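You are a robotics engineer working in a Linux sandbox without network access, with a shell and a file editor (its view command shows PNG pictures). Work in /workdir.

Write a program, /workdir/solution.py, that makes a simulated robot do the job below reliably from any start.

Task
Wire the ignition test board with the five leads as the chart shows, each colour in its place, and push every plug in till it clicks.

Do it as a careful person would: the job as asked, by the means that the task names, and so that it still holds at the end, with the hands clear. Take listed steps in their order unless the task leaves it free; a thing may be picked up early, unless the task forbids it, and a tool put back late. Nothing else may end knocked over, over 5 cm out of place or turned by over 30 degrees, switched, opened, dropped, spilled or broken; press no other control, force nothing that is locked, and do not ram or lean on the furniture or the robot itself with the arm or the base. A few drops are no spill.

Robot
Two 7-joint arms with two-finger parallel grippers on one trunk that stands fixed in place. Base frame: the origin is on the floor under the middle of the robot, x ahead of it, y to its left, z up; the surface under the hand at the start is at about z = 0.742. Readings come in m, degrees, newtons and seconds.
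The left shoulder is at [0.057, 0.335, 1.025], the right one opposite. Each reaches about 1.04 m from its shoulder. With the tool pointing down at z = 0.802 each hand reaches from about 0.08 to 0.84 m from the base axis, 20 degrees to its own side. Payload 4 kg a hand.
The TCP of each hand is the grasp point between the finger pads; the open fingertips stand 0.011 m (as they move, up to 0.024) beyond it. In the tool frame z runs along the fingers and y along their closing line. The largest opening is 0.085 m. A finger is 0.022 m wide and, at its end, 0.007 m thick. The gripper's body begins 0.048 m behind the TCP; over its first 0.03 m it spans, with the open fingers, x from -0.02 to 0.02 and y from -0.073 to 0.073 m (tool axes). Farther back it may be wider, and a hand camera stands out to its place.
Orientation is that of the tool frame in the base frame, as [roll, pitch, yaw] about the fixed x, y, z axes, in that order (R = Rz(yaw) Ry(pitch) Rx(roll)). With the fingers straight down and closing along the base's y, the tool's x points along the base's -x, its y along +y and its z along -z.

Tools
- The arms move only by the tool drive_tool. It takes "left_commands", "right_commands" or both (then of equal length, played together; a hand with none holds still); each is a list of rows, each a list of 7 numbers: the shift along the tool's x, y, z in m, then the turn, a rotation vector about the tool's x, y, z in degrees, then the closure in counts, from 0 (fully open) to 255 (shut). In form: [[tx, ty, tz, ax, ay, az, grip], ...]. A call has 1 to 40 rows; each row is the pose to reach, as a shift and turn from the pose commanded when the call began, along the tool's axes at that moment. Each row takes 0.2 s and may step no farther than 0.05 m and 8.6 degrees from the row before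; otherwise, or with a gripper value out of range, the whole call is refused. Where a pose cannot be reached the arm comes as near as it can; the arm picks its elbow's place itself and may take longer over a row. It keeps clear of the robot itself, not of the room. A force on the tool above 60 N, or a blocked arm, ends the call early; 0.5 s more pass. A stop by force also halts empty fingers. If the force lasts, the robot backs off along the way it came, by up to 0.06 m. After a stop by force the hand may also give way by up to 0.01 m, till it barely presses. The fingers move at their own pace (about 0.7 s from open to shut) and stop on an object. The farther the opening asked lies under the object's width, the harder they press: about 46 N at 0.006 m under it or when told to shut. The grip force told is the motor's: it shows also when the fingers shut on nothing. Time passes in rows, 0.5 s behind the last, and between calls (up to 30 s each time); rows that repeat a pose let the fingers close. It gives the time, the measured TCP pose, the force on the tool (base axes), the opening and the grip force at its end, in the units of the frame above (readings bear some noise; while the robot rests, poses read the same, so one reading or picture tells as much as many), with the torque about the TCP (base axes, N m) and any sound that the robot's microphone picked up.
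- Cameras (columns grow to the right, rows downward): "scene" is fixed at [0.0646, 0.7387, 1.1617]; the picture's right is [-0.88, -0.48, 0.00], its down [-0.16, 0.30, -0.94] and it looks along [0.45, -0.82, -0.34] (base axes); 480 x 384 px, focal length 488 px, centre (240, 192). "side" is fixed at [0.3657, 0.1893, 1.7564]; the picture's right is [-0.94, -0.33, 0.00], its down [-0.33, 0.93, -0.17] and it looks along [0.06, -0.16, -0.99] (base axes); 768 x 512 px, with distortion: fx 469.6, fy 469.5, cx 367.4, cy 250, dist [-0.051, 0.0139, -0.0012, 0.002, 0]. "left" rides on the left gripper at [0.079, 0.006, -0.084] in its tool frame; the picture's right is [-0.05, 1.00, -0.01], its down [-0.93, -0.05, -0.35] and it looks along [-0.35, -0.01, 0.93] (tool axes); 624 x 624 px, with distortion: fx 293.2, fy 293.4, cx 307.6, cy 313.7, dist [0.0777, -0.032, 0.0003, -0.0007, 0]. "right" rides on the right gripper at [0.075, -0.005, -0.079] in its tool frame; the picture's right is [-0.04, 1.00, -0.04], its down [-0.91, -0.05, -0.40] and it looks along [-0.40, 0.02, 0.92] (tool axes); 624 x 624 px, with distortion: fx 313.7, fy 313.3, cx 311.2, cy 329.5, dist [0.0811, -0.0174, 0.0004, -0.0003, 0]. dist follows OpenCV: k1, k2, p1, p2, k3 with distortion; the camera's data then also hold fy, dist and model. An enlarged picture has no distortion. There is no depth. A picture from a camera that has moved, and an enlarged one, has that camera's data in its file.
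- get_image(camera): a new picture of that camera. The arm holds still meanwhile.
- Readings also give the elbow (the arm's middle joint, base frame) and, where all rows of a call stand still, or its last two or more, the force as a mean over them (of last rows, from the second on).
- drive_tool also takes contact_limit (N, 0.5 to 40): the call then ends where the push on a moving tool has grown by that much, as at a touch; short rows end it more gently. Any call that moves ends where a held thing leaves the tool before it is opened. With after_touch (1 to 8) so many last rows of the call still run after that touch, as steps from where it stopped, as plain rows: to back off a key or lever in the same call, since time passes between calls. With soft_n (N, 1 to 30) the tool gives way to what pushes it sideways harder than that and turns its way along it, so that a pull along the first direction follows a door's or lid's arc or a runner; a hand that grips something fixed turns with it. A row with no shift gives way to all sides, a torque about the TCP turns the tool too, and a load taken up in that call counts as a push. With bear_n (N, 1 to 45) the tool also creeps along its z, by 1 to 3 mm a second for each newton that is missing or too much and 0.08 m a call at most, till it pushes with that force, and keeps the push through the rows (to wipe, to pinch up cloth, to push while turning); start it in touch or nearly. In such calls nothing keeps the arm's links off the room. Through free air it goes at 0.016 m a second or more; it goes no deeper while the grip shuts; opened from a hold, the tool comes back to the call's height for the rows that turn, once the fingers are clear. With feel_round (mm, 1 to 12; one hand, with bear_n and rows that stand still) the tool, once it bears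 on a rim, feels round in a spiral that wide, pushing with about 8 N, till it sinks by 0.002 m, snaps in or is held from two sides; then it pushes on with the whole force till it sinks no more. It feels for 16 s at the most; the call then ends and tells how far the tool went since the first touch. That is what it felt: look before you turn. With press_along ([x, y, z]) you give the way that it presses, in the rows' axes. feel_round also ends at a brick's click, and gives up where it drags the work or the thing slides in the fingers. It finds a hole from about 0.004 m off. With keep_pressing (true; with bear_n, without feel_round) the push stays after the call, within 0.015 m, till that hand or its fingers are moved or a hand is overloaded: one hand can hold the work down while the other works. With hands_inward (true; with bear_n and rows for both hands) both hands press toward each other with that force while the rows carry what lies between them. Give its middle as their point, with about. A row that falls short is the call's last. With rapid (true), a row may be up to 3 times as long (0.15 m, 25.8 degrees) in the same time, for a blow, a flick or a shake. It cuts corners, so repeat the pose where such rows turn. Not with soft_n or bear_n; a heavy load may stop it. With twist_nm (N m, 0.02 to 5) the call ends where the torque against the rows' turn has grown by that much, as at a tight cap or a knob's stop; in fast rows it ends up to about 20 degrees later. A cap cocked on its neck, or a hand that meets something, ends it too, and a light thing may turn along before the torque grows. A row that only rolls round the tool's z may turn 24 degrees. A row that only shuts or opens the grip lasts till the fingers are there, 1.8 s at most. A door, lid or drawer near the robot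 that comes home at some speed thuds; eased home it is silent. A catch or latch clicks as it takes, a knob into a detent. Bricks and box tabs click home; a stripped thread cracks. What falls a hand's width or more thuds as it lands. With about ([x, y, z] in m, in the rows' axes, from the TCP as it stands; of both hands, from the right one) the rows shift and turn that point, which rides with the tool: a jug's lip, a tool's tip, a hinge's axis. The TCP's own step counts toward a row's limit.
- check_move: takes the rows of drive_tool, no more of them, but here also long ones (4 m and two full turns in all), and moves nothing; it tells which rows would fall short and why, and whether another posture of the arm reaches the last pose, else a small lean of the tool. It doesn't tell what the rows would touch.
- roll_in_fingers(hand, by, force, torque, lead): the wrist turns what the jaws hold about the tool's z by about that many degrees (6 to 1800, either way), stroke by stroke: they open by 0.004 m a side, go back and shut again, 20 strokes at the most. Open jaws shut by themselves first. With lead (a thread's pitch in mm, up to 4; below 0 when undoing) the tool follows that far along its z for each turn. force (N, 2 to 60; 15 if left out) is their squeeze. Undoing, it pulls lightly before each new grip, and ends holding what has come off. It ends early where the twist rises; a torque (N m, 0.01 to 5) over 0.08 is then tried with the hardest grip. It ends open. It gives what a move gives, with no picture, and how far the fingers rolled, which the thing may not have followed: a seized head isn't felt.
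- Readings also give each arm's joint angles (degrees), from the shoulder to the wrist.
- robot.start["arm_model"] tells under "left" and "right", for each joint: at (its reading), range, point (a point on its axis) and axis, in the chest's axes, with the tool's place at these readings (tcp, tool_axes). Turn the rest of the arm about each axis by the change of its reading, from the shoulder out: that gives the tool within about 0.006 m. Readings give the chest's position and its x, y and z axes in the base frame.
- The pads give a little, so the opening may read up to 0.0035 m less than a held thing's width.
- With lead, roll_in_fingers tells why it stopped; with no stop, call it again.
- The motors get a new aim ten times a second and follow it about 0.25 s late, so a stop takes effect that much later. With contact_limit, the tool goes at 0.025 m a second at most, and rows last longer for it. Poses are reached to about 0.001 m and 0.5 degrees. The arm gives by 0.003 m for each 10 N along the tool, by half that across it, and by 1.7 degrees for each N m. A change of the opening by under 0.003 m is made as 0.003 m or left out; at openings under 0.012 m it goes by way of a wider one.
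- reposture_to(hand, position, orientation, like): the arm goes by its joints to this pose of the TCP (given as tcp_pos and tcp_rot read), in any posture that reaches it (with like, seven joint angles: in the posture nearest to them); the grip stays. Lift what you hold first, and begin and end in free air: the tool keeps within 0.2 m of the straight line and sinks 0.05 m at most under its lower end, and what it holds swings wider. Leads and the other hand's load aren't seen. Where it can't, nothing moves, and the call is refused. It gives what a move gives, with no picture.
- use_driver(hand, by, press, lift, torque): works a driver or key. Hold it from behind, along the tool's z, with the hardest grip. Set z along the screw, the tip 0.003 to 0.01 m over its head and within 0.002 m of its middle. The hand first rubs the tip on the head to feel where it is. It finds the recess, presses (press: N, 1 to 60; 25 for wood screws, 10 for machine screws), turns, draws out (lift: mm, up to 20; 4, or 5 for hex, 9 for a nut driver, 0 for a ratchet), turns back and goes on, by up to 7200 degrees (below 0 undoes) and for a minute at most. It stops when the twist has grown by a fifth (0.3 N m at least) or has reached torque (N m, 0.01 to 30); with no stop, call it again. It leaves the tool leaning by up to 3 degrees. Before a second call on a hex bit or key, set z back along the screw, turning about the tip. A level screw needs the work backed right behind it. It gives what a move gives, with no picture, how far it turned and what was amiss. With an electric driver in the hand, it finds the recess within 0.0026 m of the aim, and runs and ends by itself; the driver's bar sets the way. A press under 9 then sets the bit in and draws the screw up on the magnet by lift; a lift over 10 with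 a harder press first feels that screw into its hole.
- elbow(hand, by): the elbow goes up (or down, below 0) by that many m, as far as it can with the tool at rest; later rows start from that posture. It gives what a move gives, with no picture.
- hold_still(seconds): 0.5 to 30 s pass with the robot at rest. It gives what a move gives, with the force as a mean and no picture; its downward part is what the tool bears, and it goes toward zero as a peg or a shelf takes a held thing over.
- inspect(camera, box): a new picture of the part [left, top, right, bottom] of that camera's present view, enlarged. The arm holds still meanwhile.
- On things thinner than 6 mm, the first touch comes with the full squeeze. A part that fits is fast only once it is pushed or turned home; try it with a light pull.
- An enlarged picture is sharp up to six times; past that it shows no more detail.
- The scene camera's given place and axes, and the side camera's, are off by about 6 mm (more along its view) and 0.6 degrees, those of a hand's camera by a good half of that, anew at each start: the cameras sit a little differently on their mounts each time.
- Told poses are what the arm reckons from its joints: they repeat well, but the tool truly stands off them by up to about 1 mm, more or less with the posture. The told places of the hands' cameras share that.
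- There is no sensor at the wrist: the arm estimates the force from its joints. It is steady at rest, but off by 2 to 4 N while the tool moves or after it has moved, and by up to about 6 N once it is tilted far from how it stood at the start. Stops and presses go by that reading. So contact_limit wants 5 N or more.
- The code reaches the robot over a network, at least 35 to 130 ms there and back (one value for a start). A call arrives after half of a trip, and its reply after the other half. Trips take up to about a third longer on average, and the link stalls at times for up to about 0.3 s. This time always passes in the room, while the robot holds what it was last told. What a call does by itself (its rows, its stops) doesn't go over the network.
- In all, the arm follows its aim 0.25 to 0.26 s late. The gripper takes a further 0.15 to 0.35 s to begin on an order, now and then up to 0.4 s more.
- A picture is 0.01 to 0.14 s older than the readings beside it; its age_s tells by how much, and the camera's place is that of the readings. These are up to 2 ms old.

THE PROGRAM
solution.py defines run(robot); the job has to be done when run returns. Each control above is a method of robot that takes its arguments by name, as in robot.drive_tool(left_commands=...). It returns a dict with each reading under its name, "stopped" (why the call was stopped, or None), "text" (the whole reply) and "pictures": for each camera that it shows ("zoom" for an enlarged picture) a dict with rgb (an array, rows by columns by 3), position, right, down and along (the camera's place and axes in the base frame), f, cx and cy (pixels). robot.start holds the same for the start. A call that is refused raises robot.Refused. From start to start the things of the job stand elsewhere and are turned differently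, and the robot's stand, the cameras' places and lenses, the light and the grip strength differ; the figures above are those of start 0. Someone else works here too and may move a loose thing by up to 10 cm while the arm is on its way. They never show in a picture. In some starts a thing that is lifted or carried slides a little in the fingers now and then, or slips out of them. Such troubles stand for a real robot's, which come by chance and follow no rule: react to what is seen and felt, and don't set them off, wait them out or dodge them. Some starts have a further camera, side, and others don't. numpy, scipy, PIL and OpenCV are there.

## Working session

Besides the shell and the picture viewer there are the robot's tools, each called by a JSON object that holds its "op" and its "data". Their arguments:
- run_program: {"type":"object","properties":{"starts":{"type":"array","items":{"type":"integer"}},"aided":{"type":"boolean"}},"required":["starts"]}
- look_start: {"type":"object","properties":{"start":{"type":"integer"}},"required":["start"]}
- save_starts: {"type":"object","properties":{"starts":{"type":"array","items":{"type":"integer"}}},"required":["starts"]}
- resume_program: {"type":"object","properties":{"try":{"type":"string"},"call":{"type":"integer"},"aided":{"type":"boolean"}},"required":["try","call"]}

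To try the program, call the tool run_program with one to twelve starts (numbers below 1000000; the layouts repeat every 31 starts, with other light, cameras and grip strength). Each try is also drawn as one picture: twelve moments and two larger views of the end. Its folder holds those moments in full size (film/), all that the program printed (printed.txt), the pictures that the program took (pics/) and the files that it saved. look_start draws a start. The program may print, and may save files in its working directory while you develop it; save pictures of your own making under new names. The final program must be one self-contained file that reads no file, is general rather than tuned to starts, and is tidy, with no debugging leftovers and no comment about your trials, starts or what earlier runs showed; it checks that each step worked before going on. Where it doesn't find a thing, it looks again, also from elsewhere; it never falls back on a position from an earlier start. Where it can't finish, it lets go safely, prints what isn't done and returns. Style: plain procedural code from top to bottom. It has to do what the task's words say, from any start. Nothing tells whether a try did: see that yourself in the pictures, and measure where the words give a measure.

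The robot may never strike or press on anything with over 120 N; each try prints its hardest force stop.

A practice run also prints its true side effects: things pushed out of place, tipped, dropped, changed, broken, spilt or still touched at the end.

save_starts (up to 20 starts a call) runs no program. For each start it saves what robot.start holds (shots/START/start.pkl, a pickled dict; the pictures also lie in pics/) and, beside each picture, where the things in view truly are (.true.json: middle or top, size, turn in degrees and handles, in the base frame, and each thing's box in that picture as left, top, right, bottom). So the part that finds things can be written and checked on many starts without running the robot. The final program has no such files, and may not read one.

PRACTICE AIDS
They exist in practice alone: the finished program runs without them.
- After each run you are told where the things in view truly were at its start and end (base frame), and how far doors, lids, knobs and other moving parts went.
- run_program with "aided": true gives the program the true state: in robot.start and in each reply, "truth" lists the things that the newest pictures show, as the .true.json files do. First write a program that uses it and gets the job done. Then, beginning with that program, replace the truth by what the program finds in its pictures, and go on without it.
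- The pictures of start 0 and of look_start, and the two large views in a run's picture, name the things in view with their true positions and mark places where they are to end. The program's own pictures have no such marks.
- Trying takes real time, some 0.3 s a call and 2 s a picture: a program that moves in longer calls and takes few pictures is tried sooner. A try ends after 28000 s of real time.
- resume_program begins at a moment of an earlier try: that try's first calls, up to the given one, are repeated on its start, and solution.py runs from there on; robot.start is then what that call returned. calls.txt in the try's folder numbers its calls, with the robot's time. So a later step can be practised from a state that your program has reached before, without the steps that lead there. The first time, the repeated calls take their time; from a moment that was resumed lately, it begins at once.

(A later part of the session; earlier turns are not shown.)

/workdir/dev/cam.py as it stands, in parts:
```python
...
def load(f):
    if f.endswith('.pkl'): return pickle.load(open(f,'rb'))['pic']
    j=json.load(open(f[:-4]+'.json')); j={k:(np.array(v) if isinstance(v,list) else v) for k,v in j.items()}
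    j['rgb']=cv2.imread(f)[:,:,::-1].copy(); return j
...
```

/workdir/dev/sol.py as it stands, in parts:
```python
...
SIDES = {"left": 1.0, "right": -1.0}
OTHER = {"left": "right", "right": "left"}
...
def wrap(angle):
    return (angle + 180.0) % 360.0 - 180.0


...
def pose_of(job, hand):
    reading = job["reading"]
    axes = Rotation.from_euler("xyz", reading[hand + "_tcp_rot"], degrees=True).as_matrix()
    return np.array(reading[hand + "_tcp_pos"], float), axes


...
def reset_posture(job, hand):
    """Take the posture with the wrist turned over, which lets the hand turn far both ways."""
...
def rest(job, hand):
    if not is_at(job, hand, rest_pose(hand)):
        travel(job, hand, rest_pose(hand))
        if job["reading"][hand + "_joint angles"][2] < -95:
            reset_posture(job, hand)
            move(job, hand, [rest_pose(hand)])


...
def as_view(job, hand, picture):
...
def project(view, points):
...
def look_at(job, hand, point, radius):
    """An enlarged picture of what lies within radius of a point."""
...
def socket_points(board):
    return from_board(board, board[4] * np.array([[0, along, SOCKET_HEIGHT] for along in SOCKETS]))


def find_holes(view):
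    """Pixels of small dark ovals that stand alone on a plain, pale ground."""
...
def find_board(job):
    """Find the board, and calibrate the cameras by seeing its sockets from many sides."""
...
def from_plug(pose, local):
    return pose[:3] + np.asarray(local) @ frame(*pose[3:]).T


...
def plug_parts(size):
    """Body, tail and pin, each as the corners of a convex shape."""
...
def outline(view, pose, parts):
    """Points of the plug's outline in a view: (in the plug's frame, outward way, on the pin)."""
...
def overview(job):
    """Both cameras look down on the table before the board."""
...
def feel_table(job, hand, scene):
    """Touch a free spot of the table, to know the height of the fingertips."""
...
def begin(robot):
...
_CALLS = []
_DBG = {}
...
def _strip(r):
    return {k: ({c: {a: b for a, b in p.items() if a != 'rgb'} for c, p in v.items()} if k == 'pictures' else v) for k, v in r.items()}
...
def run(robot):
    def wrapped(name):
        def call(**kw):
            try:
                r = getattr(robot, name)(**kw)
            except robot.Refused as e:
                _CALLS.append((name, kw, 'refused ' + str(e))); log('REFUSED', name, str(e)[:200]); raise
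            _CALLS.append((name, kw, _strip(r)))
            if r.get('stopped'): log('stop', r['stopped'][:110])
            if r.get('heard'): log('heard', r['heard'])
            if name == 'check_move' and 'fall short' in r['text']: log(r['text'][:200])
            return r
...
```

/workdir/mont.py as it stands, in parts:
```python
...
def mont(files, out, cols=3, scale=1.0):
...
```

```bash
cd /workdir && ls runs; cat runs/007_start0/log.txt | cut -c1-220 | grep -v '^\[[0-9]*\] push' | sed -n 1,200p
```

```text
002_start0
003_start0
004_start0
005_start1
005_start13
005_start2
005_start3
005_start5
005_start6
005_start7
005_start8
006_start0
006_start13
006_start2
006_start5
007_start0
007_start7
[42] board [  0.5988  -0.0131   0.7429 -12.8547   1.0073] err 0.1561 68 {'left': array([-0.0022, -0.0022,  0.0048, -0.0026, -0.0023,  0.0001,  0.    ,  0.0004,  0.0004]), 'right': array([-0.0016,  0.0046,  0.0029, -0.003
[58] stop stopped in row 18 (left hand): the force on the tool changed by as much as was asked; the commanded pose now l
[58] touch left [0.4644 0.1263 0.7429] -0.0002 [-0.5  0.9  0.2]
[64] stop stopped in row 17 (right hand): the force on the tool changed by as much as was asked; the commanded pose now 
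[64] touch right [ 0.4735 -0.1486  0.7429] -0.0004 [ 1.8 -1.   1.3]
[71] scene [('r', np.float64(1.39)), ('r', np.float64(1.39)), ('o', np.float64(1.39)), ('o', np.float64(1.39)), ('y', np.float64(1.39)), ('y', np.float64(1.39)), ('g', np.float64(1.39)), ('g', np.float64(1.39)), ('b', np
[71] TAKE green [0.6033 0.2587 0.749  9.6453 0.     0.    ] 5 left 4.2376
[80] close [(array([ 0.6048,  0.2596,  0.7483, 11.5892, -0.0249, -2.8817]), np.float64(1.39), np.float64(0.89))]
[80] truth [([0.597, 0.312, 0.748], 11.0, 90), ([0.607, 0.261, 0.748], 12.0, 90)]
[80] grip {'cost': 0.2242, 'blocked': 0.0, 'shift': 0.0, 'opening': 0.0245, 'depth': 0.0038, 'tilt': 3.9751, 'yaw': 11.5892}
[83] again [-0.3893  0.478   0.035 ] -0.1651 0.8417
[85] down [ 0.3461 -0.0199 -0.0187] [0.9 0.4 1. ]
[86] width 0.0122
[89] held [-1.434  -0.12   20.0723] pin [-29.5768  -0.1399  21.9498] lean 3.8168 was [-0.9887 -0.     20.0626] 3.9249 support 0.9423
[91] socket [4] [ 0.0912  0.0886  0.0027 -0.0003] 0.0001
[93] held [-0.4089  0.3927 18.6037] pin [-28.6129   0.3862  18.3192] lean -0.5779 was [-1.434  -0.12   20.0723] 3.8168 support 0.5439
[98] stop stopped in row 7 (left hand): the force on the tool changed by as much as was asked; the commanded pose now li
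[98] entered -0.0002 [-0.9 -0.4  1.3]
[101] socket [4] [-0.1998  0.1022 -0.0039  0.001 ] 0.0001
[103] held [ 0.9434 -0.3451 17.3965] pin [-27.2589  -0.7212  17.5841] lean 0.3812 was [-0.4089  0.3927 18.6037] -0.5779 support 0.5000
[108] stop stopped in row 7 (left hand): the force on the tool changed by as much as was asked; the commanded pose now li
[108] entered -0.0013 [-2.   1.   0.1]
[111] socket [4] [ 0.102  -0.2784  0.001  -0.0007] 0.0001
[113] held [ 0.8984 -0.0637 18.3216] pin [-25.7958  -0.4376  27.4225] lean 18.8260 was [ 0.9434 -0.3451 17.3965] 0.3812 support 0.4634
[118] stop stopped in row 7 (left hand): the force on the tool changed by as much as was asked; the commanded pose now li
[118] entered -0.0008 [-0.7 -0.5  0. ]
[121] stop stopped in row 4 (left hand): the force on the tool changed by as much as was asked; the commanded pose now li
[123] put down
[129] scene [('r', np.float64(1.39)), ('o', np.float64(1.39)), ('o', np.float64(1.39)), ('y', np.float64(1.39)), ('g', np.float64(1.39)), ('b', np.float64(1.39)), ('b', np.float64(1.36)), ('o', np.float64(1.34)), ('g', n
[129] TAKE green [ 0.5459  0.2676  0.749  47.1452  0.      0.    ] 5 left 4.3070
[138] close [(array([ 0.5451,  0.2682,  0.7481, 49.349 ,  0.238 , -2.1471]), np.float64(1.39), np.float64(0.93))]
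[138] truth [([0.546, 0.271, 0.748], 49.0, 90), ([0.525, 0.004, 0.76], -27.0, 90)]
[138] grip {'cost': 0.2295, 'blocked': 0.0, 'shift': 0.0, 'opening': 0.0244, 'depth': 0.0035, 'tilt': 4.238, 'yaw': 49.349}
[141] again [-1.0789  0.6587  0.0929] -0.0064 0.9580
[144] down [ 0.361   0.1043 -0.0791] [ 0.6 -0.2  1.3]
[145] width 0.0122
[148] held [-2.4769 -0.039  19.9612] pin [-30.6111   0.0189  21.9626] lean 4.0689 was [-1.501  -0.     20.5171] 3.8620 support 0.9231
[150] socket [4] [ 0.1081 -0.0856  0.0023 -0.0006] 0.0001
[152] held [-2.0647 -0.2953 20.0703] pin [-30.2677  -0.1964  20.4326] lean 0.7359 was [-2.4769 -0.039  19.9612] 4.0689 support 0.5263
[155] entered 0.0056 [-7.2  3.9  4.7]
[172] heard snap
[182] scene [('o', np.float64(1.39)), ('o', np.float64(1.39)), ('b', np.float64(1.39)), ('b', np.float64(1.39)), ('o', np.float64(1.34)), ('g', np.float64(1.34)), ('g', np.float64(1.31)), ('y', np.float64(1.31)), ('o', n
[182] TAKE blue [ 0.5082 -0.0869  0.749  24.6447  0.      0.    ] 3 left 3.6922
[191] close [(array([ 0.5084, -0.0873,  0.7483, 23.9471,  0.184 , -2.3845]), np.float64(1.39), np.float64(0.95))]
[191] truth [([0.512, -0.047, 0.748], 25.0, 90), ([0.511, -0.086, 0.748], 24.0, 90)]
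[191] grip {'cost': 0.7174, 'blocked': 0.2755, 'shift': 0.0, 'opening': 0.0204, 'depth': 0.0038, 'tilt': 4.184, 'yaw': 23.9471}
[194] again [-0.9944  0.4493  0.0865] -0.0625 0.8487
[199] down [ 0.193   0.2597 -0.0751] [ 1.6  0.6 -0.7]
[200] width 0.0122
[203] held [-1.8586 -0.1133 21.1288] pin [-29.9938  -0.092   23.1177] lean 4.0436 was [-0.967  -0.     21.3538] 4.1160 support 0.9245
[205] socket [2] [-0.1861 -0.0001 -0.0045  0.0024] 0.0001
[207] held [-0.625  -0.1399 20.0822] pin [-28.83    -0.1051  20.2345] lean 0.3094 was [-1.8586 -0.1133 21.1288] 4.0436 support 0.3774
[211] put down
[217] scene [('o', np.float64(1.39)), ('o', np.float64(1.39)), ('b', np.float64(1.39)), ('b', np.float64(1.38)), ('o', np.float64(1.34)), ('g', np.float64(1.34)), ('o', np.float64(1.25)), ('g', np.float64(1.25)), ('y', n
[217] TAKE blue [0.5302 0.0824 0.754  9.6471 0.     0.    ] 3 left 3.1495
[226] close [(array([ 0.5333,  0.0818,  0.7502,  6.5762, -8.2164,  0.9695]), np.float64(1.38), np.float64(0.81))]
[226] truth [([0.496, -0.037, 0.749], -56.0, 89), ([0.536, 0.083, 0.75], 7.0, 82)]
[226] grip {'cost': -0.12, 'blocked': 0.0, 'shift': 0.0, 'opening': 0.0242, 'depth': 0.006, 'tilt': 0.7836, 'yaw': 6.5762}
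[229] again [-0.26    0.6575  0.0234] 0.5661 0.8509
[232] down [ 0.2734 -0.0032  0.4915] [-1.1  1.5  0.2]
[233] width 0.0122
[236] held [-1.8397  0.1401 17.7957] pin [-29.7958   0.176   21.5379] lean 7.6243 was [-1.272  -0.     17.6487] 8.9174 support 0.7234
[238] socket [2] [-0.2022  0.2772 -0.0041  0.0035] 0.0002
[240] held [-0.1499  0.2733 17.3383] pin [-26.7466   0.2631  26.7278] lean 19.4446 was [-1.8397  0.1401 17.7957] 7.6243 support 0.5152
[243] stop stopped in row 8 (left hand): the force on the tool changed by as much as was asked; the commanded pose now li
[243] entered 0.0006 [-0.5  0.4  0.5]
[246] socket [2, 3, 4] [ 0.6354  0.0386 -0.2466  0.0574] 0.0125
[248] held [-1.1741  0.1787 17.0368] pin [-29.0447   0.1655  21.3694] lean 8.8361 was [-0.1499  0.2733 17.3383] 19.4446 support 0.6364
[251] entered 0.0052 [-7.1  2.9  2.3]
[265] heard snap
[275] scene [('o', np.float64(1.39)), ('o', np.float64(1.39)), ('b', np.float64(1.35)), ('o', np.float64(1.34)), ('g', np.float64(1.34)), ('b', np.float64(1.31)), ('g', np.float64(1.29)), ('o', np.float64(1.17)), ('y', n
[275] TAKE orange [ 0.4998 -0.1975  0.749  -5.292   0.      0.    ] 7 right 4.5530
[284] close [(array([ 0.5003, -0.1968,  0.7485,  1.6079,  0.2006, -0.358 ]), np.float64(1.39), np.float64(0.9))]
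[284] truth [([0.503, -0.196, 0.748], 2.0, 90), ([0.452, -0.268, 0.748], -12.0, 90)]
[284] grip {'cost': 0.1623, 'blocked': 0.0, 'shift': 0.0, 'opening': 0.0241, 'depth': 0.0031, 'tilt': 9.2006, 'yaw': 1.6079}
[287] again [-0.2226  0.164   0.0412] 0.2229 0.8772
[290] down [-0.2711  0.0777 -0.308 ] [ 1.3  0.  -0.8]
[291] width 0.0122
[294] held [-1.5715 -0.4398 20.8308] pin [-29.4184  -0.3767  25.3132] lean 9.1443 was [-1.0901 -0.     21.1381] 9.1004 support 0.9362
[296] socket [8] [-0.6771  0.1696 -0.0168 -0.0106] 0.0005
[298] held [ 0.1124 -0.7164 20.2211] pin [-26.1245  -0.69    30.5735] lean 21.5329 was [-1.5715 -0.4398 20.8308] 9.1443 support 0.4706
[303] stop stopped in row 9 (right hand): the force on the tool changed by as much as was asked; the commanded pose now l
[303] entered 0.0000 [ 0.1 -0.7 -0.2]
[306] socket [6, 7, 8] [ 0.4085 -0.3053 -0.2951 -0.0258] 0.0125
[308] held [-1.1063 -0.6912 20.3376] pin [-28.8907  -0.675   25.1927] lean 9.9120 was [ 0.1124 -0.7164 20.2211] 21.5329 support 0.6957
[313] entered 0.0051 [-5.1 -1.3  1.9]
[328] heard snap
[338] scene [('o', np.float64(1.39)), ('b', np.float64(1.38)), ('g', np.float64(1.34)), ('b', np.float64(1.34)), ('o', np.float64(1.25)), ('g', np.float64(1.24)), ('y', np.float64(1.19)), ('y', np.float64(1.15)), ('r', n
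[338] TAKE orange [  0.452   -0.2524   0.749  -72.8284   0.       0.    ] 6 right 3.9471
[347] close [(array([  0.4526,  -0.2526,   0.7486, -68.9252,  -0.1279,   2.3757]), np.float64(1.39), np.float64(0.89))]
[347] truth [([0.566, -0.103, 0.772], -13.0, 90), ([0.453, -0.255, 0.748], -69.0, 90)]
[347] grip {'cost': 0.0938, 'blocked': 0.0, 'shift': 0.0, 'opening': 0.0244, 'depth': 0.0032, 'tilt': 8.8721, 'yaw': -68.9252}
[350] again [-0.0844 -1.0932  0.016 ] -0.3602 0.9224
[353] down [-0.1358  0.5281  0.2355] [ 1.6 -0.4 -1.2]
[354] width 0.0122
[357] held [-1.6302 -0.2949 21.0138] pin [-29.5538  -0.4171  24.9891] lean 8.1024 was [-1.2902 -0.     20.6445] 8.7270 support 0.9375
[361] held [-0.9101 -0.4049 20.0285] pin [-28.767   -0.4376  24.4488] lean 9.0164 was [-1.6302 -0.2949 21.0138] 8.1024 support 0.8367
[366] entered 0.0046 [-5.5 -1.2  0. ]
[381] heard snap
[391] scene [('b', np.float64(1.38)), ('g', np.float64(1.34)), ('b', np.float64(1.34)), ('g', np.float64(1.25)), ('o', np.float64(1.22)), ('y', np.float64(1.16)), ('r', np.float64(1.15)), ('o', np.float64(1.15)), ('r', n
[391] TAKE red [   0.6306    0.4597    0.7732 -132.8284    0.        0.    ] 8 left 6.1807
[400] close [(array([  0.6431,   0.4642,   0.7769, -89.5908, -11.0084, -22.0526]), np.float64(1.01), np.float64(0.28)), (array([  0.6489,   0.4664,   0.7478, -27.1998,   3.0456,  -7.2671]), np.float64(0.73), np.float64(0
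[400] truth [([0.557, 0.021, 0.748], 7.0, 90), ([0.541, 0.001, 0.748], 9.0, 90)]
[400] grip None
[406] scene [('b', np.float64(1.36)), ('g', np.float64(1.34)), ('b', np.float64(1.31)), ('o', np.float64(1.29)), ('o', np.float64(1.27)), ('g', np.float64(1.25)), ('r', np.float64(1.2)), ('y', np.float64(1.16)), ('r', np
[406] TAKE red [   0.6254    0.4547    0.7812 -132.8284    0.        0.    ] 8 left 6.1537
[415] close [(array([  0.6413,   0.4653,   0.7853, -97.81  , -14.7249,   2.8872]), np.float64(0.97), np.float64(0.3))]
[415] truth [([0.557, 0.021, 0.748], 7.0, 90), ([0.541, 0.001, 0.748], 9.0, 90)]
[415] grip None
[421] scene [('g', np.float64(1.34)), ('b', np.float64(1.34)), ('b', np.float64(1.34)), ('o', np.float64(1.32)), ('y', np.float64(1.28)), ('o', np.float64(1.27)), ('g', np.float64(1.27)), ('y', np.float64(1.15)), ('r', n
[421] TAKE yellow [  0.4989   0.0343   0.749  -35.3284   0.       0.    ] 2 left 11.6908
[430] close [(array([  0.4946,   0.0345,   0.7488, -35.6833,  -0.1007,   0.5426]), np.float64(1.26), np.float64(0.79))]
[430] truth [([0.497, 0.034, 0.748], -35.0, 90), ([0.461, 0.044, 0.748], -29.0, 90)]
[430] grip {'cost': 69.4885, 'blocked': 95.8484, 'shift': 0.0, 'opening': 0.0162, 'depth': -0.0001, 'tilt': 8.8993, 'yaw': -35.6833}
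[433] again [ 0.4968 -0.2888 -0.0546] 0.0640 0.7368
[438] down [-0.2583 -0.25    0.2894] [ 0.7 -0.8  6.1]
[439] width 0.0122
[442] held [-0.2815 -0.1729 21.2242] pin [-28.4387  -0.2153  22.8726] lean 3.3505 was [-0.7738  0.     23.4111] 9.7002 support 0.8448
[446] held [ 0.9096  0.1894 20.9185] pin [-27.2263   0.1657  18.9387] lean -4.0250 was [-0.2815 -0.1729 21.2242] 3.3505 support 0.5733
[450] stop stopped in row 8 (left hand): the force on the tool changed by as much as was asked; the commanded pose now li
[450] entered -0.0005 [-0.8 -0.3  0.9]
[455] held [ 4.3889  0.1096 22.4527] pin [-23.4325   0.1223  17.8142] lean -9.4656 was [ 0.9096  0.1894 20.9185] -4.0250 support 0.5281
[459] stop stopped in row 5 (left hand): the force on the tool changed by as much as was asked; the commanded pose now li
[459] entered -0.0030 [-0.5  0.1  0. ]
[464] held [ 6.7861  0.1475 23.4091] pin [-17.7024   0.0652   9.4144] lean -29.7471 was [ 4.3889  0.1096 22.4527] -9.4656 support 0.6250
[470] entered -0.0054 [-0.2  1.3  0. ]
[474] stop stopped in row 3 (left hand): the force on the tool changed by as much as was asked; the commanded pose now li
[476] put down
[477] left hand would fall short: row 1 (row 1: joint 5, 6 at its end (1 is at the shoulder); short by 0.006 m and 0.0 degrees; another posture of the arm reaches the last pose)
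[486] scene [('b', np.float64(1.34)), ('b', np.float64(1.32)), ('g', np.float64(1.31)), ('r', np.float64(1.21)), ('o', np.float64(1.2)), ('o', np.float64(1.2)), ('g', np.float64(1.19)), ('r', np.float64(1.15)), ('r', np.
[486] TAKE yellow [  0.5279   0.1077   0.7661 -50.3284   0.       0.    ] 2 left 12.8685
[495] close [(array([  0.5287,   0.1078,   0.7605, -18.1695, -36.9171,  14.1297]), np.float64(0.9), np.float64(0.85))]
[495] truth [([0.531, 0.108, 0.759], -27.0, 53), ([0.498, 0.047, 0.748], -57.0, 90)]
[495] grip {'cost': 1.572, 'blocked': 1.1686, 'shift': 0.0022, 'opening': 0.0218, 'depth': 0.003, 'tilt': -20.0, 'yaw': -18.1695}
[498] again [ 0.2865 -0.171   0.1637] -0.1035 0.9694
[503] down [ 0.3325  0.3503 -0.3122] [0.  0.1 0.8]
[504] width 0.0122
[507] held [-0.0954 -0.4198 21.3813] pin [-26.8984  -0.6455  30.1618] lean 18.1385 was [-0.1422 -0.     21.576 ] 16.8170 support 0.8684
[509] socket [2] [ 4.7447 -0.088   0.1387 -0.0568] 0.0038
[511] socket [2, 2] [-0.3223  0.1408  0.5068  0.0047] 0.1121
[511] held [-0.3994  0.1486 21.0715] pin [-27.1843  -0.0046  29.9085] lean 18.2590 was [-0.0954 -0.4198 21.3813] 18.1385 support 0.5556
[516] entered 0.0055 [-5.2  2.   1.9]
[531] heard snap
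[541] cpu 48.3013
```

```bash
cd /workdir && cat runs/007_start7/log.txt | cut -c1-200 | grep -v 'truth\|scene' | sed -n 1,70p; cat dev/base.py dev/calls.py dev/cam.py mont.py
```

```text
[42] board [0.6033 0.0173 0.7297 4.5128 0.9821] err 0.2734 73 {'left': array([-0.0019,  0.0015, -0.0029,  0.0005, -0.0036, -0.0067, -0.0005,  0.0008,  0.0006]), 'right': array([ 0.0014, -0.0013,  0.00
[56] stop stopped in row 13 (left hand): the force on the tool changed by as much as was asked; the commanded pose now l
[56] touch left [0.5041 0.1299 0.7297] 0.0016 [0.3 0.3 0.5]
[62] stop stopped in row 12 (right hand): the force on the tool changed by as much as was asked; the commanded pose now 
[62] touch right [ 0.5233 -0.0873  0.7297] 0.0024 [ 0.1  1.4 -0.3]
[69] TAKE green [  0.4916   0.2131   0.7356 -32.9872   0.       0.    ] 5 left 4.0437
[78] close [(array([  0.4942,   0.2097,   0.736 , -36.6202,  -0.168 ,  -0.4435]), np.float64(1.39), np.float64(0.93))]
[78] grip {'cost': -0.076, 'blocked': 0.0, 'shift': 0.0, 'opening': 0.0238, 'depth': 0.0038, 'tilt': 8.832, 'yaw': -36.6202}
[81] again [-0.1615  0.3682 -0.0245] -0.3126 0.8364
[84] down [ 0.4396 -0.0739  0.0397] [ 0.4 -1.2 -0.9]
[85] width 0.0115
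[88] held [-2.1628  1.6126 20.5848] pin [-29.2705   1.5789  25.2073] lean 9.6771 was [-2.3086  0.     20.1522] 9.4674 support 0.8542
[90] socket [6] [0.3613 1.0186 0.0009 0.0019] 0.0006
[92] held [-4.3553  2.1781 19.4514] pin [-28.6569   2.1538  32.321 ] lean 27.9047 was [-2.1628  1.6126 20.5848] 9.6771 support 0.7429
[97] stop stopped in row 9 (left hand): the force on the tool changed by as much as was asked; the commanded pose now li
[97] entered 0.0016 [-1.1 -0.3  0.6]
[100] socket [4, 5, 6] [-0.4476 -0.3434  0.7928 -0.0859] 0.0233
[102] held [-5.9335  1.8608 18.7844] pin [-27.8469   1.9324  35.3973] lean 37.1664 was [-4.3553  2.1781 19.4514] 27.9047 support 0.8000
[107] entered 0.0040 [-5.9  0.3  1.1]
[107] push 4.0 [-5.9  0.8  1.1]
[108] push 4.0 [-8.1  1.   1.8]
[109] push 4.0 [-9.9  2.1  2.4]
[110] push 4.0 [-12.2   2.3   2.9]
[111] push 4.0 [-14.    3.5   3.6]
[112] push 4.0 [-16.1   3.7   4.1]
[113] push 4.0 [-18.1   4.7   4.6]
[114] push 4.0 [-18.1   3.9   4.9]
[115] push 3.9 [-20.    4.9   5.3]
[116] push 3.9 [-21.6   4.8   4.6]
[117] push 3.9 [-23.6   4.9   5. ]
[118] push 3.9 [-25.3   5.8   5.5]
[119] push 4.0 [-27.4   6.1   6.3]
[120] push 4.0 [-27.9   5.6   6.3]
[121] push 4.0 [-29.6   6.2   6.8]
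[122] push 4.0 [-31.    6.1   5.9]
[123] push 3.9 [-33.    6.3   6.5]
[124] push 3.9 [-32.9   6.2   6.2]
[125] push 3.9 [-35.2   6.4   6.9]
[126] push 3.9 [-36.9   7.6   7.5]
[127] push 3.9 [-38.7   7.5   6.6]
[128] push 5.0 [-38.4   6.8   6.3]
[129] push 5.0 [-38.9   6.8   6.4]
[130] push 6.1 [-39.2   6.1   5.8]
[131] push 7.5 [-39.    5.8   6.2]
[132] push 7.5 [-39.1   5.4   5.3]
[133] push 12.6 [-25.    0.7  -5.4]
[134] push 18.6 [-23.5  -0.9  -2.4]
[144] TAKE green [0.5796 0.0382 0.7356 4.4288 0.     0.    ] 5 left 3.1029
[153] close [(array([ 0.5799,  0.0382,  0.7361,  1.0395,  0.308 , -1.6776]), np.float64(1.39), np.float64(0.95))]
[153] grip {'cost': -0.0773, 'blocked': 0.0, 'shift': 0.0, 'opening': 0.024, 'depth': 0.0039, 'tilt': 9.308, 'yaw': 1.0395}
[156] again [-0.5699  0.0868  0.0482] -0.0168 0.9640
[159] down [-0.0753 -0.0162 -0.7317] [ 0.1 -0.9 -1.3]
[160] width 0.0115
[163] held [-2.2763  1.84   22.5874] pin [-29.435    1.875   26.8994] lean 9.0215 was [-1.6969 -0.     20.9182] 9.1919 support 0.7941
[167] held [-3.4392  1.9279 25.0312] pin [-30.8463   1.828   22.7879] lean -4.6793 was [-2.2763  1.84   22.5874] 9.0215 support 0.6905
[172] entered 0.0078 [-0.4  1.  -0.6]
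[172] push 7.8 [-0.3  1.  -0.6]
[173] push 8.9 [ 0.1  1.5 -0.6]
[174] push 9.3 [-0.5  0.8 -0.4]
[175] push 11.1 [-0.9  1.3 -0.3]
[176] push 11.9 [-1.   1.  -0.4]
[177] push 13.5 [-0.1  0.7 -1. ]
[178] push 14.1 [-0.1  0.7 -0.9]
[179] push 15.5 [-0.5 -0.1 -0.4]
[180] push 15.8 [-2.3  0.6  0.7]
[181] push 15.7 [-3.7  0.2  1.3]
[182] push 15.8 [-4.9  0.8  1.8]
[183] push 15.7 [-5.2  0.1  1.7]
[184] push 15.8 [-6.6  0.9  2.4]
[185] push 15.7 [-8.3  0.8  2.8]
import pickle, time
import cv2
import numpy as np
from scipy.spatial.transform import Rotation as Rot

S = {}
def pose(hand):
    r = S['last']
    return np.array(r[hand+'_tcp_pos'], float), Rot.from_euler('xyz', r[hand+'_tcp_rot'], degrees=True).as_matrix()

def tool_R(yaw, tilt):
    # yaw: heading of the pin (deg); tilt: lean of the hand back from the pin
    return Rot.from_euler('z', yaw, degrees=True).as_matrix() @ Rot.from_euler('y', -tilt, degrees=True).as_matrix() @ np.diag([-1., 1, -1])

def move(robot, hand, p=None, R=None, grip=None, step=0.04, turn=8.0, hold=0, **kw):
    p0, R0 = S.get('cmd'+hand) or pose(hand)
    p = p0 if p is None else np.array(p, float)
    R = R0 if R is None else R
    if grip is not None: S['grip'+hand] = grip
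    g = S.get('grip'+hand, 0)
    d = R0.T @ (p-p0); rv = Rot.from_matrix(R0.T @ R).as_rotvec(degrees=True)
    n = int(max(1, np.ceil(np.linalg.norm(d)/step), np.ceil(np.linalg.norm(rv)/turn)))
    rows = [[*map(float, d*k/n), *map(float, rv*k/n), g] for k in range(1, n+1)]
    rows += [rows[-1]]*hold
    r = robot.drive_tool(**{hand+'_commands': rows}, **kw)
    S['last'] = r
    S['cmd'+hand] = (p, R) if not r['stopped'] and np.linalg.norm(pose(hand)[0]-p) < 0.012 else None
    if S.get('v') or r['stopped'] or S['cmd'+hand] is None: print('move', hand, np.round(p,4), 'err', np.round((pose(hand)[0]-p)*1e3,1), np.round(Rot.from_matrix(pose(hand)[1]@R.T).as_rotvec(degrees=True),1), 'q', np.round(r[hand+'_joint angles']).astype(int), 'F', r[hand+'_contact_force'], 'w', r[hand+'_width'], r[hand+'_grasp_force'], r['stopped'], 't', r['time'], {k: v for k, v in r.items() if not k.startswith(('left', 'right', 'chest')) and k not in ('text','time','stopped','pictures','truth')})
    return r

def snap(robot, cam, name, box=None):
    r = robot.get_image(camera=cam) if box is None else robot.inspect(camera=cam, box=[int(b) for b in box])
    pic = list(r['pictures'].values())[0]
    pickle.dump({'pic': pic, 'r': {k: v for k, v in S['last'].items() if k != 'pictures'}, 'truth': r.get('truth')}, open(name+'.pkl', 'wb'))

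    return pic
import sys,pickle,numpy as np
from scipy.spatial.transform import Rotation
d=sys.argv[1]; a,b=int(sys.argv[2]),int(sys.argv[3]); mode=sys.argv[4] if len(sys.argv)>4 else 'f'
st,C=pickle.load(open(d+'/calls.pkl','rb'))
for i,(n,kw,r) in enumerate(C,1):
    if not a<=i<=b: continue
    if n in('drive_tool','reposture_to') and isinstance(r,dict):
        for h in ('left','right'):
            if h+'_commands' in kw or kw.get('hand')==h:
                e=r[h+'_tcp_rot']
                print(i,n[:3],h[0],r[h+'_tcp_pos'],'yaw %.0f tilt %.0f'%((e[2]+360)%360-180,e[1]),np.round(r[h+'_joint angles']).astype(int) if mode=='q' else (r[h+'_contact_force'],r[h+'_width']),'STOP' if r['stopped'] else '',r.get('heard',''))
    elif mode!='q': print(i,n,kw.get('camera',''))
import numpy as np, cv2, pickle, json
def axes(pic):
    u,_,vt=np.linalg.svd(np.array([pic['right'],pic['down'],pic['along']],float)); return u@vt
def Kd(pic):
    return np.array([[pic['f'],0,pic['cx']],[0,pic.get('fy',pic['f']),pic['cy']],[0,0,1.]]), np.array(pic.get('dist',np.zeros(5)),float)
def project(pic,P,off=0.0):
    P=np.asarray(P,float); q=(P.reshape(-1,3)-pic['position'])@axes(pic).T
    K,d=Kd(pic); x=q[:,0]/q[:,2]; y=q[:,1]/q[:,2]; r2=x*x+y*y
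    k=1+d[0]*r2+d[1]*r2*r2
    xd=x*k+2*d[2]*x*y+d[3]*(r2+2*x*x); yd=y*k+d[2]*(r2+2*y*y)+2*d[3]*x*y
    uv=np.stack([K[0,0]*xd+K[0,2]+off,K[1,1]*yd+K[1,2]+off],-1)
    uv[(q[:,2]<0.005)|(r2>2.6)]=-1e4
    return uv.reshape(P.shape[:-1]+(2,))
def rays(pic,uv,off=0.0):
    K,d=Kd(pic); n=cv2.undistortPoints(np.asarray(uv,float).reshape(-1,1,2)-off,K,d).reshape(-1,2)
    v=np.c_[n,np.ones(len(n))]@axes(pic); return v/np.linalg.norm(v,axis=1,keepdims=True)
def onz(pic,uv,z):
    v=rays(pic,uv); return pic['position']+v*((z-pic['position'][2])/v[:,2])[:,None]
def tri(os,ds):
    A=sum(np.eye(3)-np.outer(d,d) for d in ds); b=sum((np.eye(3)-np.outer(d,d))@o for o,d in zip(os,ds))
    p=np.linalg.solve(A,b); return p,[np.linalg.norm(np.cross(p-o,d)) for o,d in zip(os,ds)]
def load(f):
    if f.endswith('.pkl'): return pickle.load(open(f,'rb'))['pic']
    j=json.load(open(f[:-4]+'.json')); j={k:(np.array(v) if isinstance(v,list) else v) for k,v in j.items()}
    j['rgb']=cv2.imread(f)[:,:,::-1].copy(); return j
def plane_view(pic,o,a,b,ra,rb,res,grid=0.01):
    A,B=np.meshgrid(np.arange(ra[0],ra[1],res),np.arange(rb[0],rb[1],res))
    uv=project(pic,np.array(o)+A[...,None]*np.array(a)+B[...,None]*np.array(b)).astype(np.float32)
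    im=cv2.remap(pic['rgb'],uv[...,0],uv[...,1],cv2.INTER_CUBIC)[:,:,::-1].copy()
    im=(255*(im/255.)**0.6).astype(np.uint8)
    if grid:
        ov=im.copy()
        for k in range(int(np.ceil(ra[0]/grid)),int(ra[1]/grid)+1):
            x=int(round((k*grid-ra[0])/res)); cv2.line(ov,(x,0),(x,im.shape[0]),(0,0,255) if k==0 else (0,255,255),1)
        for k in range(int(np.ceil(rb[0]/grid)),int(rb[1]/grid)+1):
            y=int(round((k*grid-rb[0])/res)); cv2.line(ov,(0,y),(im.shape[1],y),(0,0,255) if k==0 else (0,255,255),1)
        im=cv2.addWeighted(im,.7,ov,.3,0)
        for k in range(int(np.ceil(ra[0]/grid)),int(ra[1]/grid)+1):
            if k%2==0: cv2.putText(im,str(int(round(k*grid*1000))),(int((k*grid-ra[0])/res)-8,12),0,.4,(255,0,0),1)
        for k in range(int(np.ceil(rb[0]/grid)),int(rb[1]/grid)+1):
            if k%2==0: cv2.putText(im,str(int(round(k*grid*1000))),(0,int((k*grid-rb[0])/res)+4),0,.4,(255,0,0),1)
    return im
import sys, cv2, numpy as np
def mont(files, out, cols=3, scale=1.0):
    ims=[cv2.imread(f) if isinstance(f,str) else f for f in files]
    ims=[cv2.resize(i,None,fx=scale,fy=scale,interpolation=cv2.INTER_AREA if scale<1 else cv2.INTER_CUBIC) for i in ims if i is not None]
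    h=max(i.shape[0] for i in ims); w=max(i.shape[1] for i in ims)
    rows=(len(ims)+cols-1)//cols
    M=np.zeros((rows*h,cols*w,3),np.uint8)
    for k,i in enumerate(ims):
        r,c=divmod(k,cols); M[r*h:r*h+i.shape[0],c*w:c*w+i.shape[1]]=i
    cv2.imwrite(out,M)
if __name__=='__main__':
    mont(sys.argv[4:],sys.argv[1],int(sys.argv[2]),float(sys.argv[3]))
```

```bash
cd /workdir && python3 - <<'E'
import pickle,glob,os,json
st,C=pickle.load(open('runs/007_start0/calls.pkl','rb'))
pc=[(i+1,n,list(r['pictures'])) for i,(n,k,r) in enumerate(C) if isinstance(r,dict) and r.get('pictures')]
print(len(pc),pc[:12])
f=sorted(glob.glob('runs/007_start0/pics/*.png'))
print(len(f),[os.path.basename(x) for x in f[:16]])
print(open(f[8][:-4]+'.json').read()[:600])
print(C[pc[4][0]-1][2].keys())
print(C[90][2]['text'])
print(C[91][2]['text'])
E
head -12 runs/007_start0/calls.txt
```

```text
122 [(1, 'get_image', ['left']), (2, 'get_image', ['right']), (9, 'inspect', ['zoom']), (10, 'inspect', ['zoom']), (11, 'inspect', ['zoom']), (16, 'inspect', ['zoom']), (17, 'inspect', ['zoom']), (18, 'inspect', ['zoom']), (21, 'inspect', ['zoom']), (23, 'inspect', ['zoom']), (25, 'inspect', ['zoom']), (27, 'inspect', ['zoom'])]
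126 ['000_left.png', '000_right.png', '000_scene.png', '000_side.png', '001_left.png', '002_right.png', '011_zoom.png', '012_zoom.png', '013_zoom.png', '019_zoom.png', '020_zoom.png', '021_zoom.png', '025_zoom.png', '027_zoom.png', '029_zoom.png', '032_zoom.png']
{"position": [0.2713, 0.0648, 0.9992], "right": [0.0318, 0.9991, 0.0281], "down": [0.6536, -0.0421, 0.7557], "along": [0.7562, -0.0057, -0.6543], "f": 774.6, "cx": -187.6, "cy": 321.4, "age_s": 0.021}
dict_keys(['stopped', 'text', '2.64 times; it has an f, cx and cy of its own', 'truth', 'pictures'])
2.82 times; it has an f, cx and cy of its own
time: 145.0
left_tcp_pos: [0.5563, -0.0055, 0.7919]
left_tcp_rot: [179.8, 3.9, 167.1]
left_contact_force: [0.4, 0.6, 0.9]
left_torque: [-0.3, -0.05, 0.15]
left_width: 0.0122
left_grasp_force: 45.8
left_joint angles: [9.2, 65.4, -58.2, 74.2, -120.9, -67.8, -58.3]
left_elbow: [0.4371, 0.2781, 1.205]
right_tcp_pos: [0.4395, -0.4207, 1.0212]
right_tcp_rot: [179.9, 0.1, -179.9]
right_contact_force: [1.0, -0.6, -1.7]
right_torque: [0.09, 0.19, 0.03]
right_width: 0.0851
right_grasp_force: 0.2
right_joint angles: [-56.1, 22.4, -59.4, 95.2, -160.1, -73.8, -6.9]
right_elbow: [0.14, -0.464, 1.4161]
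left joints allow a turn about the tool's z of: [240.0, -150.0]
chest position: [0.0001, -0.0, 1.0248]
chest axes: [[1.0, 0.0, 0.0], [0.0, 1.0, 0.0], [0.0, 0.0, 1.0]]
1 0.1 s get_image
2 0.2 s get_image
3 12.7 s reposture_to
4 23.3 s reposture_to
5 23.4 s check_move
6 24.7 s drive_tool
7 24.8 s check_move
8 27.6 s drive_tool
9 27.7 s inspect
10 27.8 s inspect
11 27.8 s inspect
12 27.9 s check_move
```

```bash
cd /workdir && cat > dev/rp.py <<'E'
import pickle,glob,os,sys,types,cv2,numpy as np
sys.path.insert(0,'/workdir'); sys.path.insert(0,'/workdir/dev')
import sol as S
from mont import mont
np.set_printoptions(precision=4,suppress=True,linewidth=200)
class Refused(Exception): pass
class Run:
    def __init__(s,d):
        s.d=d if d.startswith('runs') else 'runs/'+d
        s.start,s.C=pickle.load(open(s.d+'/calls.pkl','rb'))
        f=[x for x in sorted(glob.glob(s.d+'/pics/*.png'),key=lambda x:int(os.path.basename(x).split('_')[0])) if not os.path.basename(x).startswith('000')]
        pc=[i+1 for i,c in enumerate(s.C) if isinstance(c[2],dict) and c[2].get('pictures')]
        s.files=dict(zip(pc,f[len(f)-len(pc):])); s.i=0; s.Refused=Refused
    def reply(s,n):
        r=s.C[n-1][2]
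        if isinstance(r,str): raise Refused(r)
        r=dict(r)
        if n in s.files: r['pictures']={k:dict(p,rgb=cv2.imread(s.files[n])[:,:,::-1].copy()) for k,p in r['pictures'].items()}
        return r
    def __getattr__(s,name):
        def call(**kw):
            s.i+=1; assert s.C[s.i-1][0]==name,(s.i,name,s.C[s.i-1][0]); return s.reply(s.i)
        return call
    def reading(s,n):
        for k in range(n,0,-1):
            r=s.C[k-1][2]
            if isinstance(r,dict) and 'left_tcp_pos' in r: return r
        return s.start
    def job(s,n):
        """job state as recorded at call n"""
        s.i=0; job=S.begin(s)
        for k in range(n,0,-1):
            if len(s.C[k-1])>3: job.update(pickle.loads(s.C[k-1][3])); break
        job['reading']=s.reading(n); s.i=n
        return job
    def view(s,job,n):
        job['reading']=s.reading(n)
        return S.as_view(job,s.C[n-1][1]['camera'],list(s.reply(n)['pictures'].values())[0])
    def truth(s,n): return s.C[n-1][2].get('truth',[])
def show(view,gamma=0.7,k=1):
    im=(255*(view['rgb'][:,:,::-1]/255.)**gamma).astype(np.uint8).copy()
    return im if k==1 else cv2.resize(im,None,fx=k,fy=k,interpolation=cv2.INTER_CUBIC)
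def dots(im,px,col=(255,0,255),r=1,k=1):
    for p in np.reshape(px,(-1,2)):
        if abs(p).max()<5000: cv2.circle(im,(int(round((p[0]+.5)*k-.5)),int(round((p[1]+.5)*k-.5))),r,col,-1 if r<3 else 1)
    return im
def text(im,t):
    cv2.putText(im,str(t),(5,28),0,0.9,(0,0,0),4); cv2.putText(im,str(t),(5,28),0,0.9,(255,255,255),2); return im
def plug_over(im,job,view,pose,col=(255,0,255)):
    pts,_,_=S.outline(view,pose,S.plug_parts(job['board'][4])); return dots(im,S.project(view,S.from_plug(pose,pts)),col)
E
python3 - <<'E'
import sys; sys.path.insert(0,'dev')
from rp import *
R=Run('007_start0'); job=S.begin(R)
for h in S.SIDES: S.reset_posture(job,h)
S.find_board(job); print(job['board'])
ims=[]
for n in (89,91,93,101,103,174):
    if n not in R.files: print(n,'no'); continue
    v=R.view(job,n); im=show(v); dots(im,S.project(v,S.socket_points(job['board'])),(0,255,255),4); dots(im,S.find_holes(v),(0,0,255),2); ims.append(text(im,n))
mont(ims,'v/a.png',3,0.8)
E
```

```text
[  0.5988  -0.0131   0.7429 -12.8547   1.0073]
```

View /workdir/v/a.png

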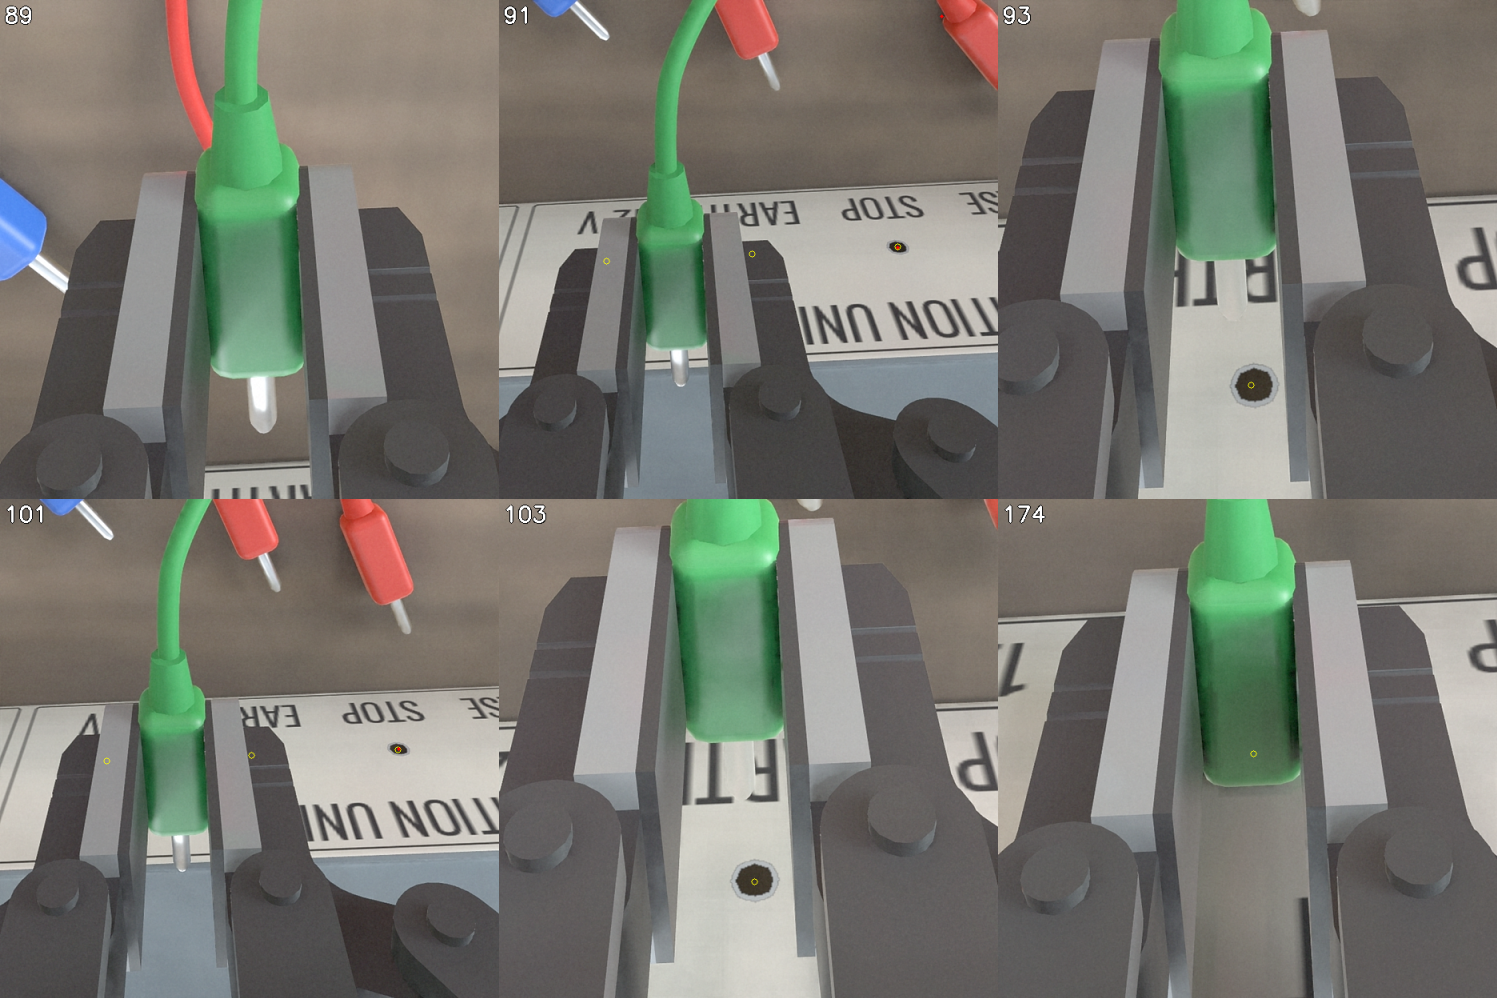

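```bash
cd /workdir && cat >> dev/rp.py <<'E'
def plane(view,o,a,b,ra,rb,res,grid=0.005):
    A,B=np.meshgrid(np.arange(ra[0],ra[1],res),np.arange(rb[0],rb[1],res))
    uv=S.project(view,np.array(o)+A[...,None]*np.array(a)+B[...,None]*np.array(b)).astype(np.float32)
    im=cv2.remap(show(view),uv[...,0],uv[...,1],cv2.INTER_CUBIC)
    if grid:
        ov=im.copy()
        for k in range(int(np.ceil(ra[0]/grid)),int(ra[1]/grid)+1):
            x=int(round((k*grid-ra[0])/res)); cv2.line(ov,(x,0),(x,im.shape[0]),(0,0,255) if k==0 else (0,255,255),1); cv2.putText(im,str(round(k*grid*1000)),(x-8,12),0,.4,(255,0,0),1)
        for k in range(int(np.ceil(rb[0]/grid)),int(rb[1]/grid)+1):
            y=int(round((k*grid-rb[0])/res)); cv2.line(ov,(0,y),(im.shape[1],y),(0,0,255) if k==0 else (0,255,255),1); cv2.putText(im,str(round(k*grid*1000)),(0,y+4),0,.4,(255,0,0),1)
        im=cv2.addWeighted(im,.7,ov,.3,0)
    return im
E
python3 - <<'E'
import sys; sys.path.insert(0,'dev')
from rp import *
ims=[]
for d,ns in (('007_start0',(89,294,1)),('007_start7',(88,81,1))):
    R=Run(d); job=S.begin(R)
    for h in S.SIDES: S.reset_posture(job,h)
    S.find_board(job); print(job['board'],job['correction'])
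    for n in ns:
        v=R.view(job,n); t,a=v['tool']; w=0.02 if n>2 else 0.06
        ims.append(text(plane(v,t+0.011*a[:,0],a[:,1],a[:,2],(-w,w),(0.012-w,0.012+w),w/250,0.005 if n>2 else 0.01),(n,v['opening'])))
mont(ims,'v/a.png',3,1)
E
```

```text
[  0.5988  -0.0131   0.7429 -12.8547   1.0073] {'left': array([-0.0022, -0.0022,  0.0048, -0.0026, -0.0023,  0.0001,  0.    ,  0.0004,  0.0004]), 'right': array([-0.0016,  0.0046,  0.0029, -0.0031,  0.0029, -0.0026, -0.    , -0.0004, -0.0004])}
[0.6033 0.0173 0.7297 4.5128 0.9821] {'left': array([-0.0019,  0.0015, -0.0029,  0.0005, -0.0036, -0.0067, -0.0005,  0.0008,  0.0006]), 'right': array([ 0.0014, -0.0013,  0.0045, -0.0043,  0.0003, -0.0034,  0.0005, -0.0008, -0.0006])}
```

View /workdir/v/a.png

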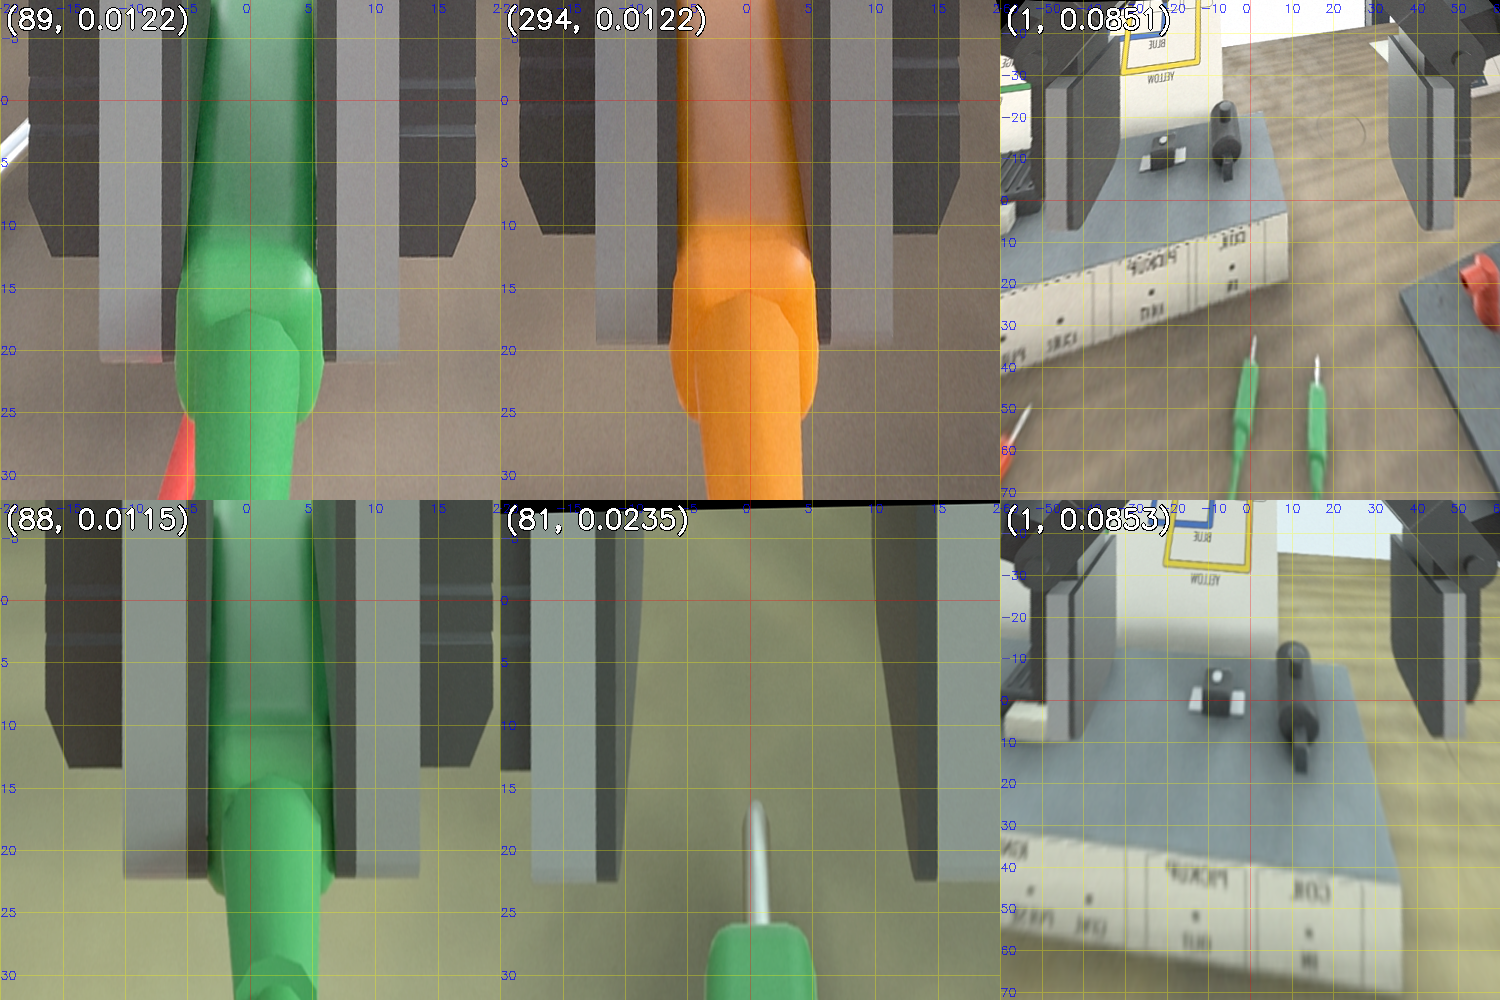

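```bash
cd /workdir && cp src/90_main.py dev/90_main_tmp1.py && mkdir -p t && cat > t/pads.py <<'E'


def run(robot):
    job = begin(robot)
    for hand in SIDES:
        reset_posture(job, hand)
    for hand in SIDES:
        tcp, axes = pose_of(job, hand)
        for side in (-1, 1):
            look_at(job, hand, tcp + axes @ [0.004, side * 0.046, -0.008], 0.03)
    find_board(job)
    job["table"] = job["board"][2]
    scene = overview(job)
    for hand in SIDES:
        rest(job, OTHER[hand])
        feel_table(job, hand, scene)
        tcp, axes = pose_of(job, hand)
        look_at(job, hand, tcp + axes @ [0.004, 0, 0.008], 0.03)
E
cat > test.sh <<'E'
#!/bin/bash
# ./test.sh t/x.py : solution = src + test main + wrap
cd /workdir; cat src/*.py $1 dev/wrap.py > solution.py; cat src/*.py dev/wrap.py > dev/sol.py; python3 -m py_compile solution.py
E
chmod +x test.sh
python3 - <<'E'
s=open('/workdir/dev/wrap.py').read()
s=s.replace("""            _CALLS.append((name, kw, _strip(r)))
""","""            snap = pickle.dumps({k: v for k, v in _DBG.get('job', {}).items() if k not in ('robot', 'reading', 'camera', 'scene', 'pads')})
            _CALLS.append((name, kw, _strip(r), snap))
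""")
open('/workdir/dev/wrap.py','w').write(s)
E
./test.sh t/pads.py
```

```text
(no output)
```

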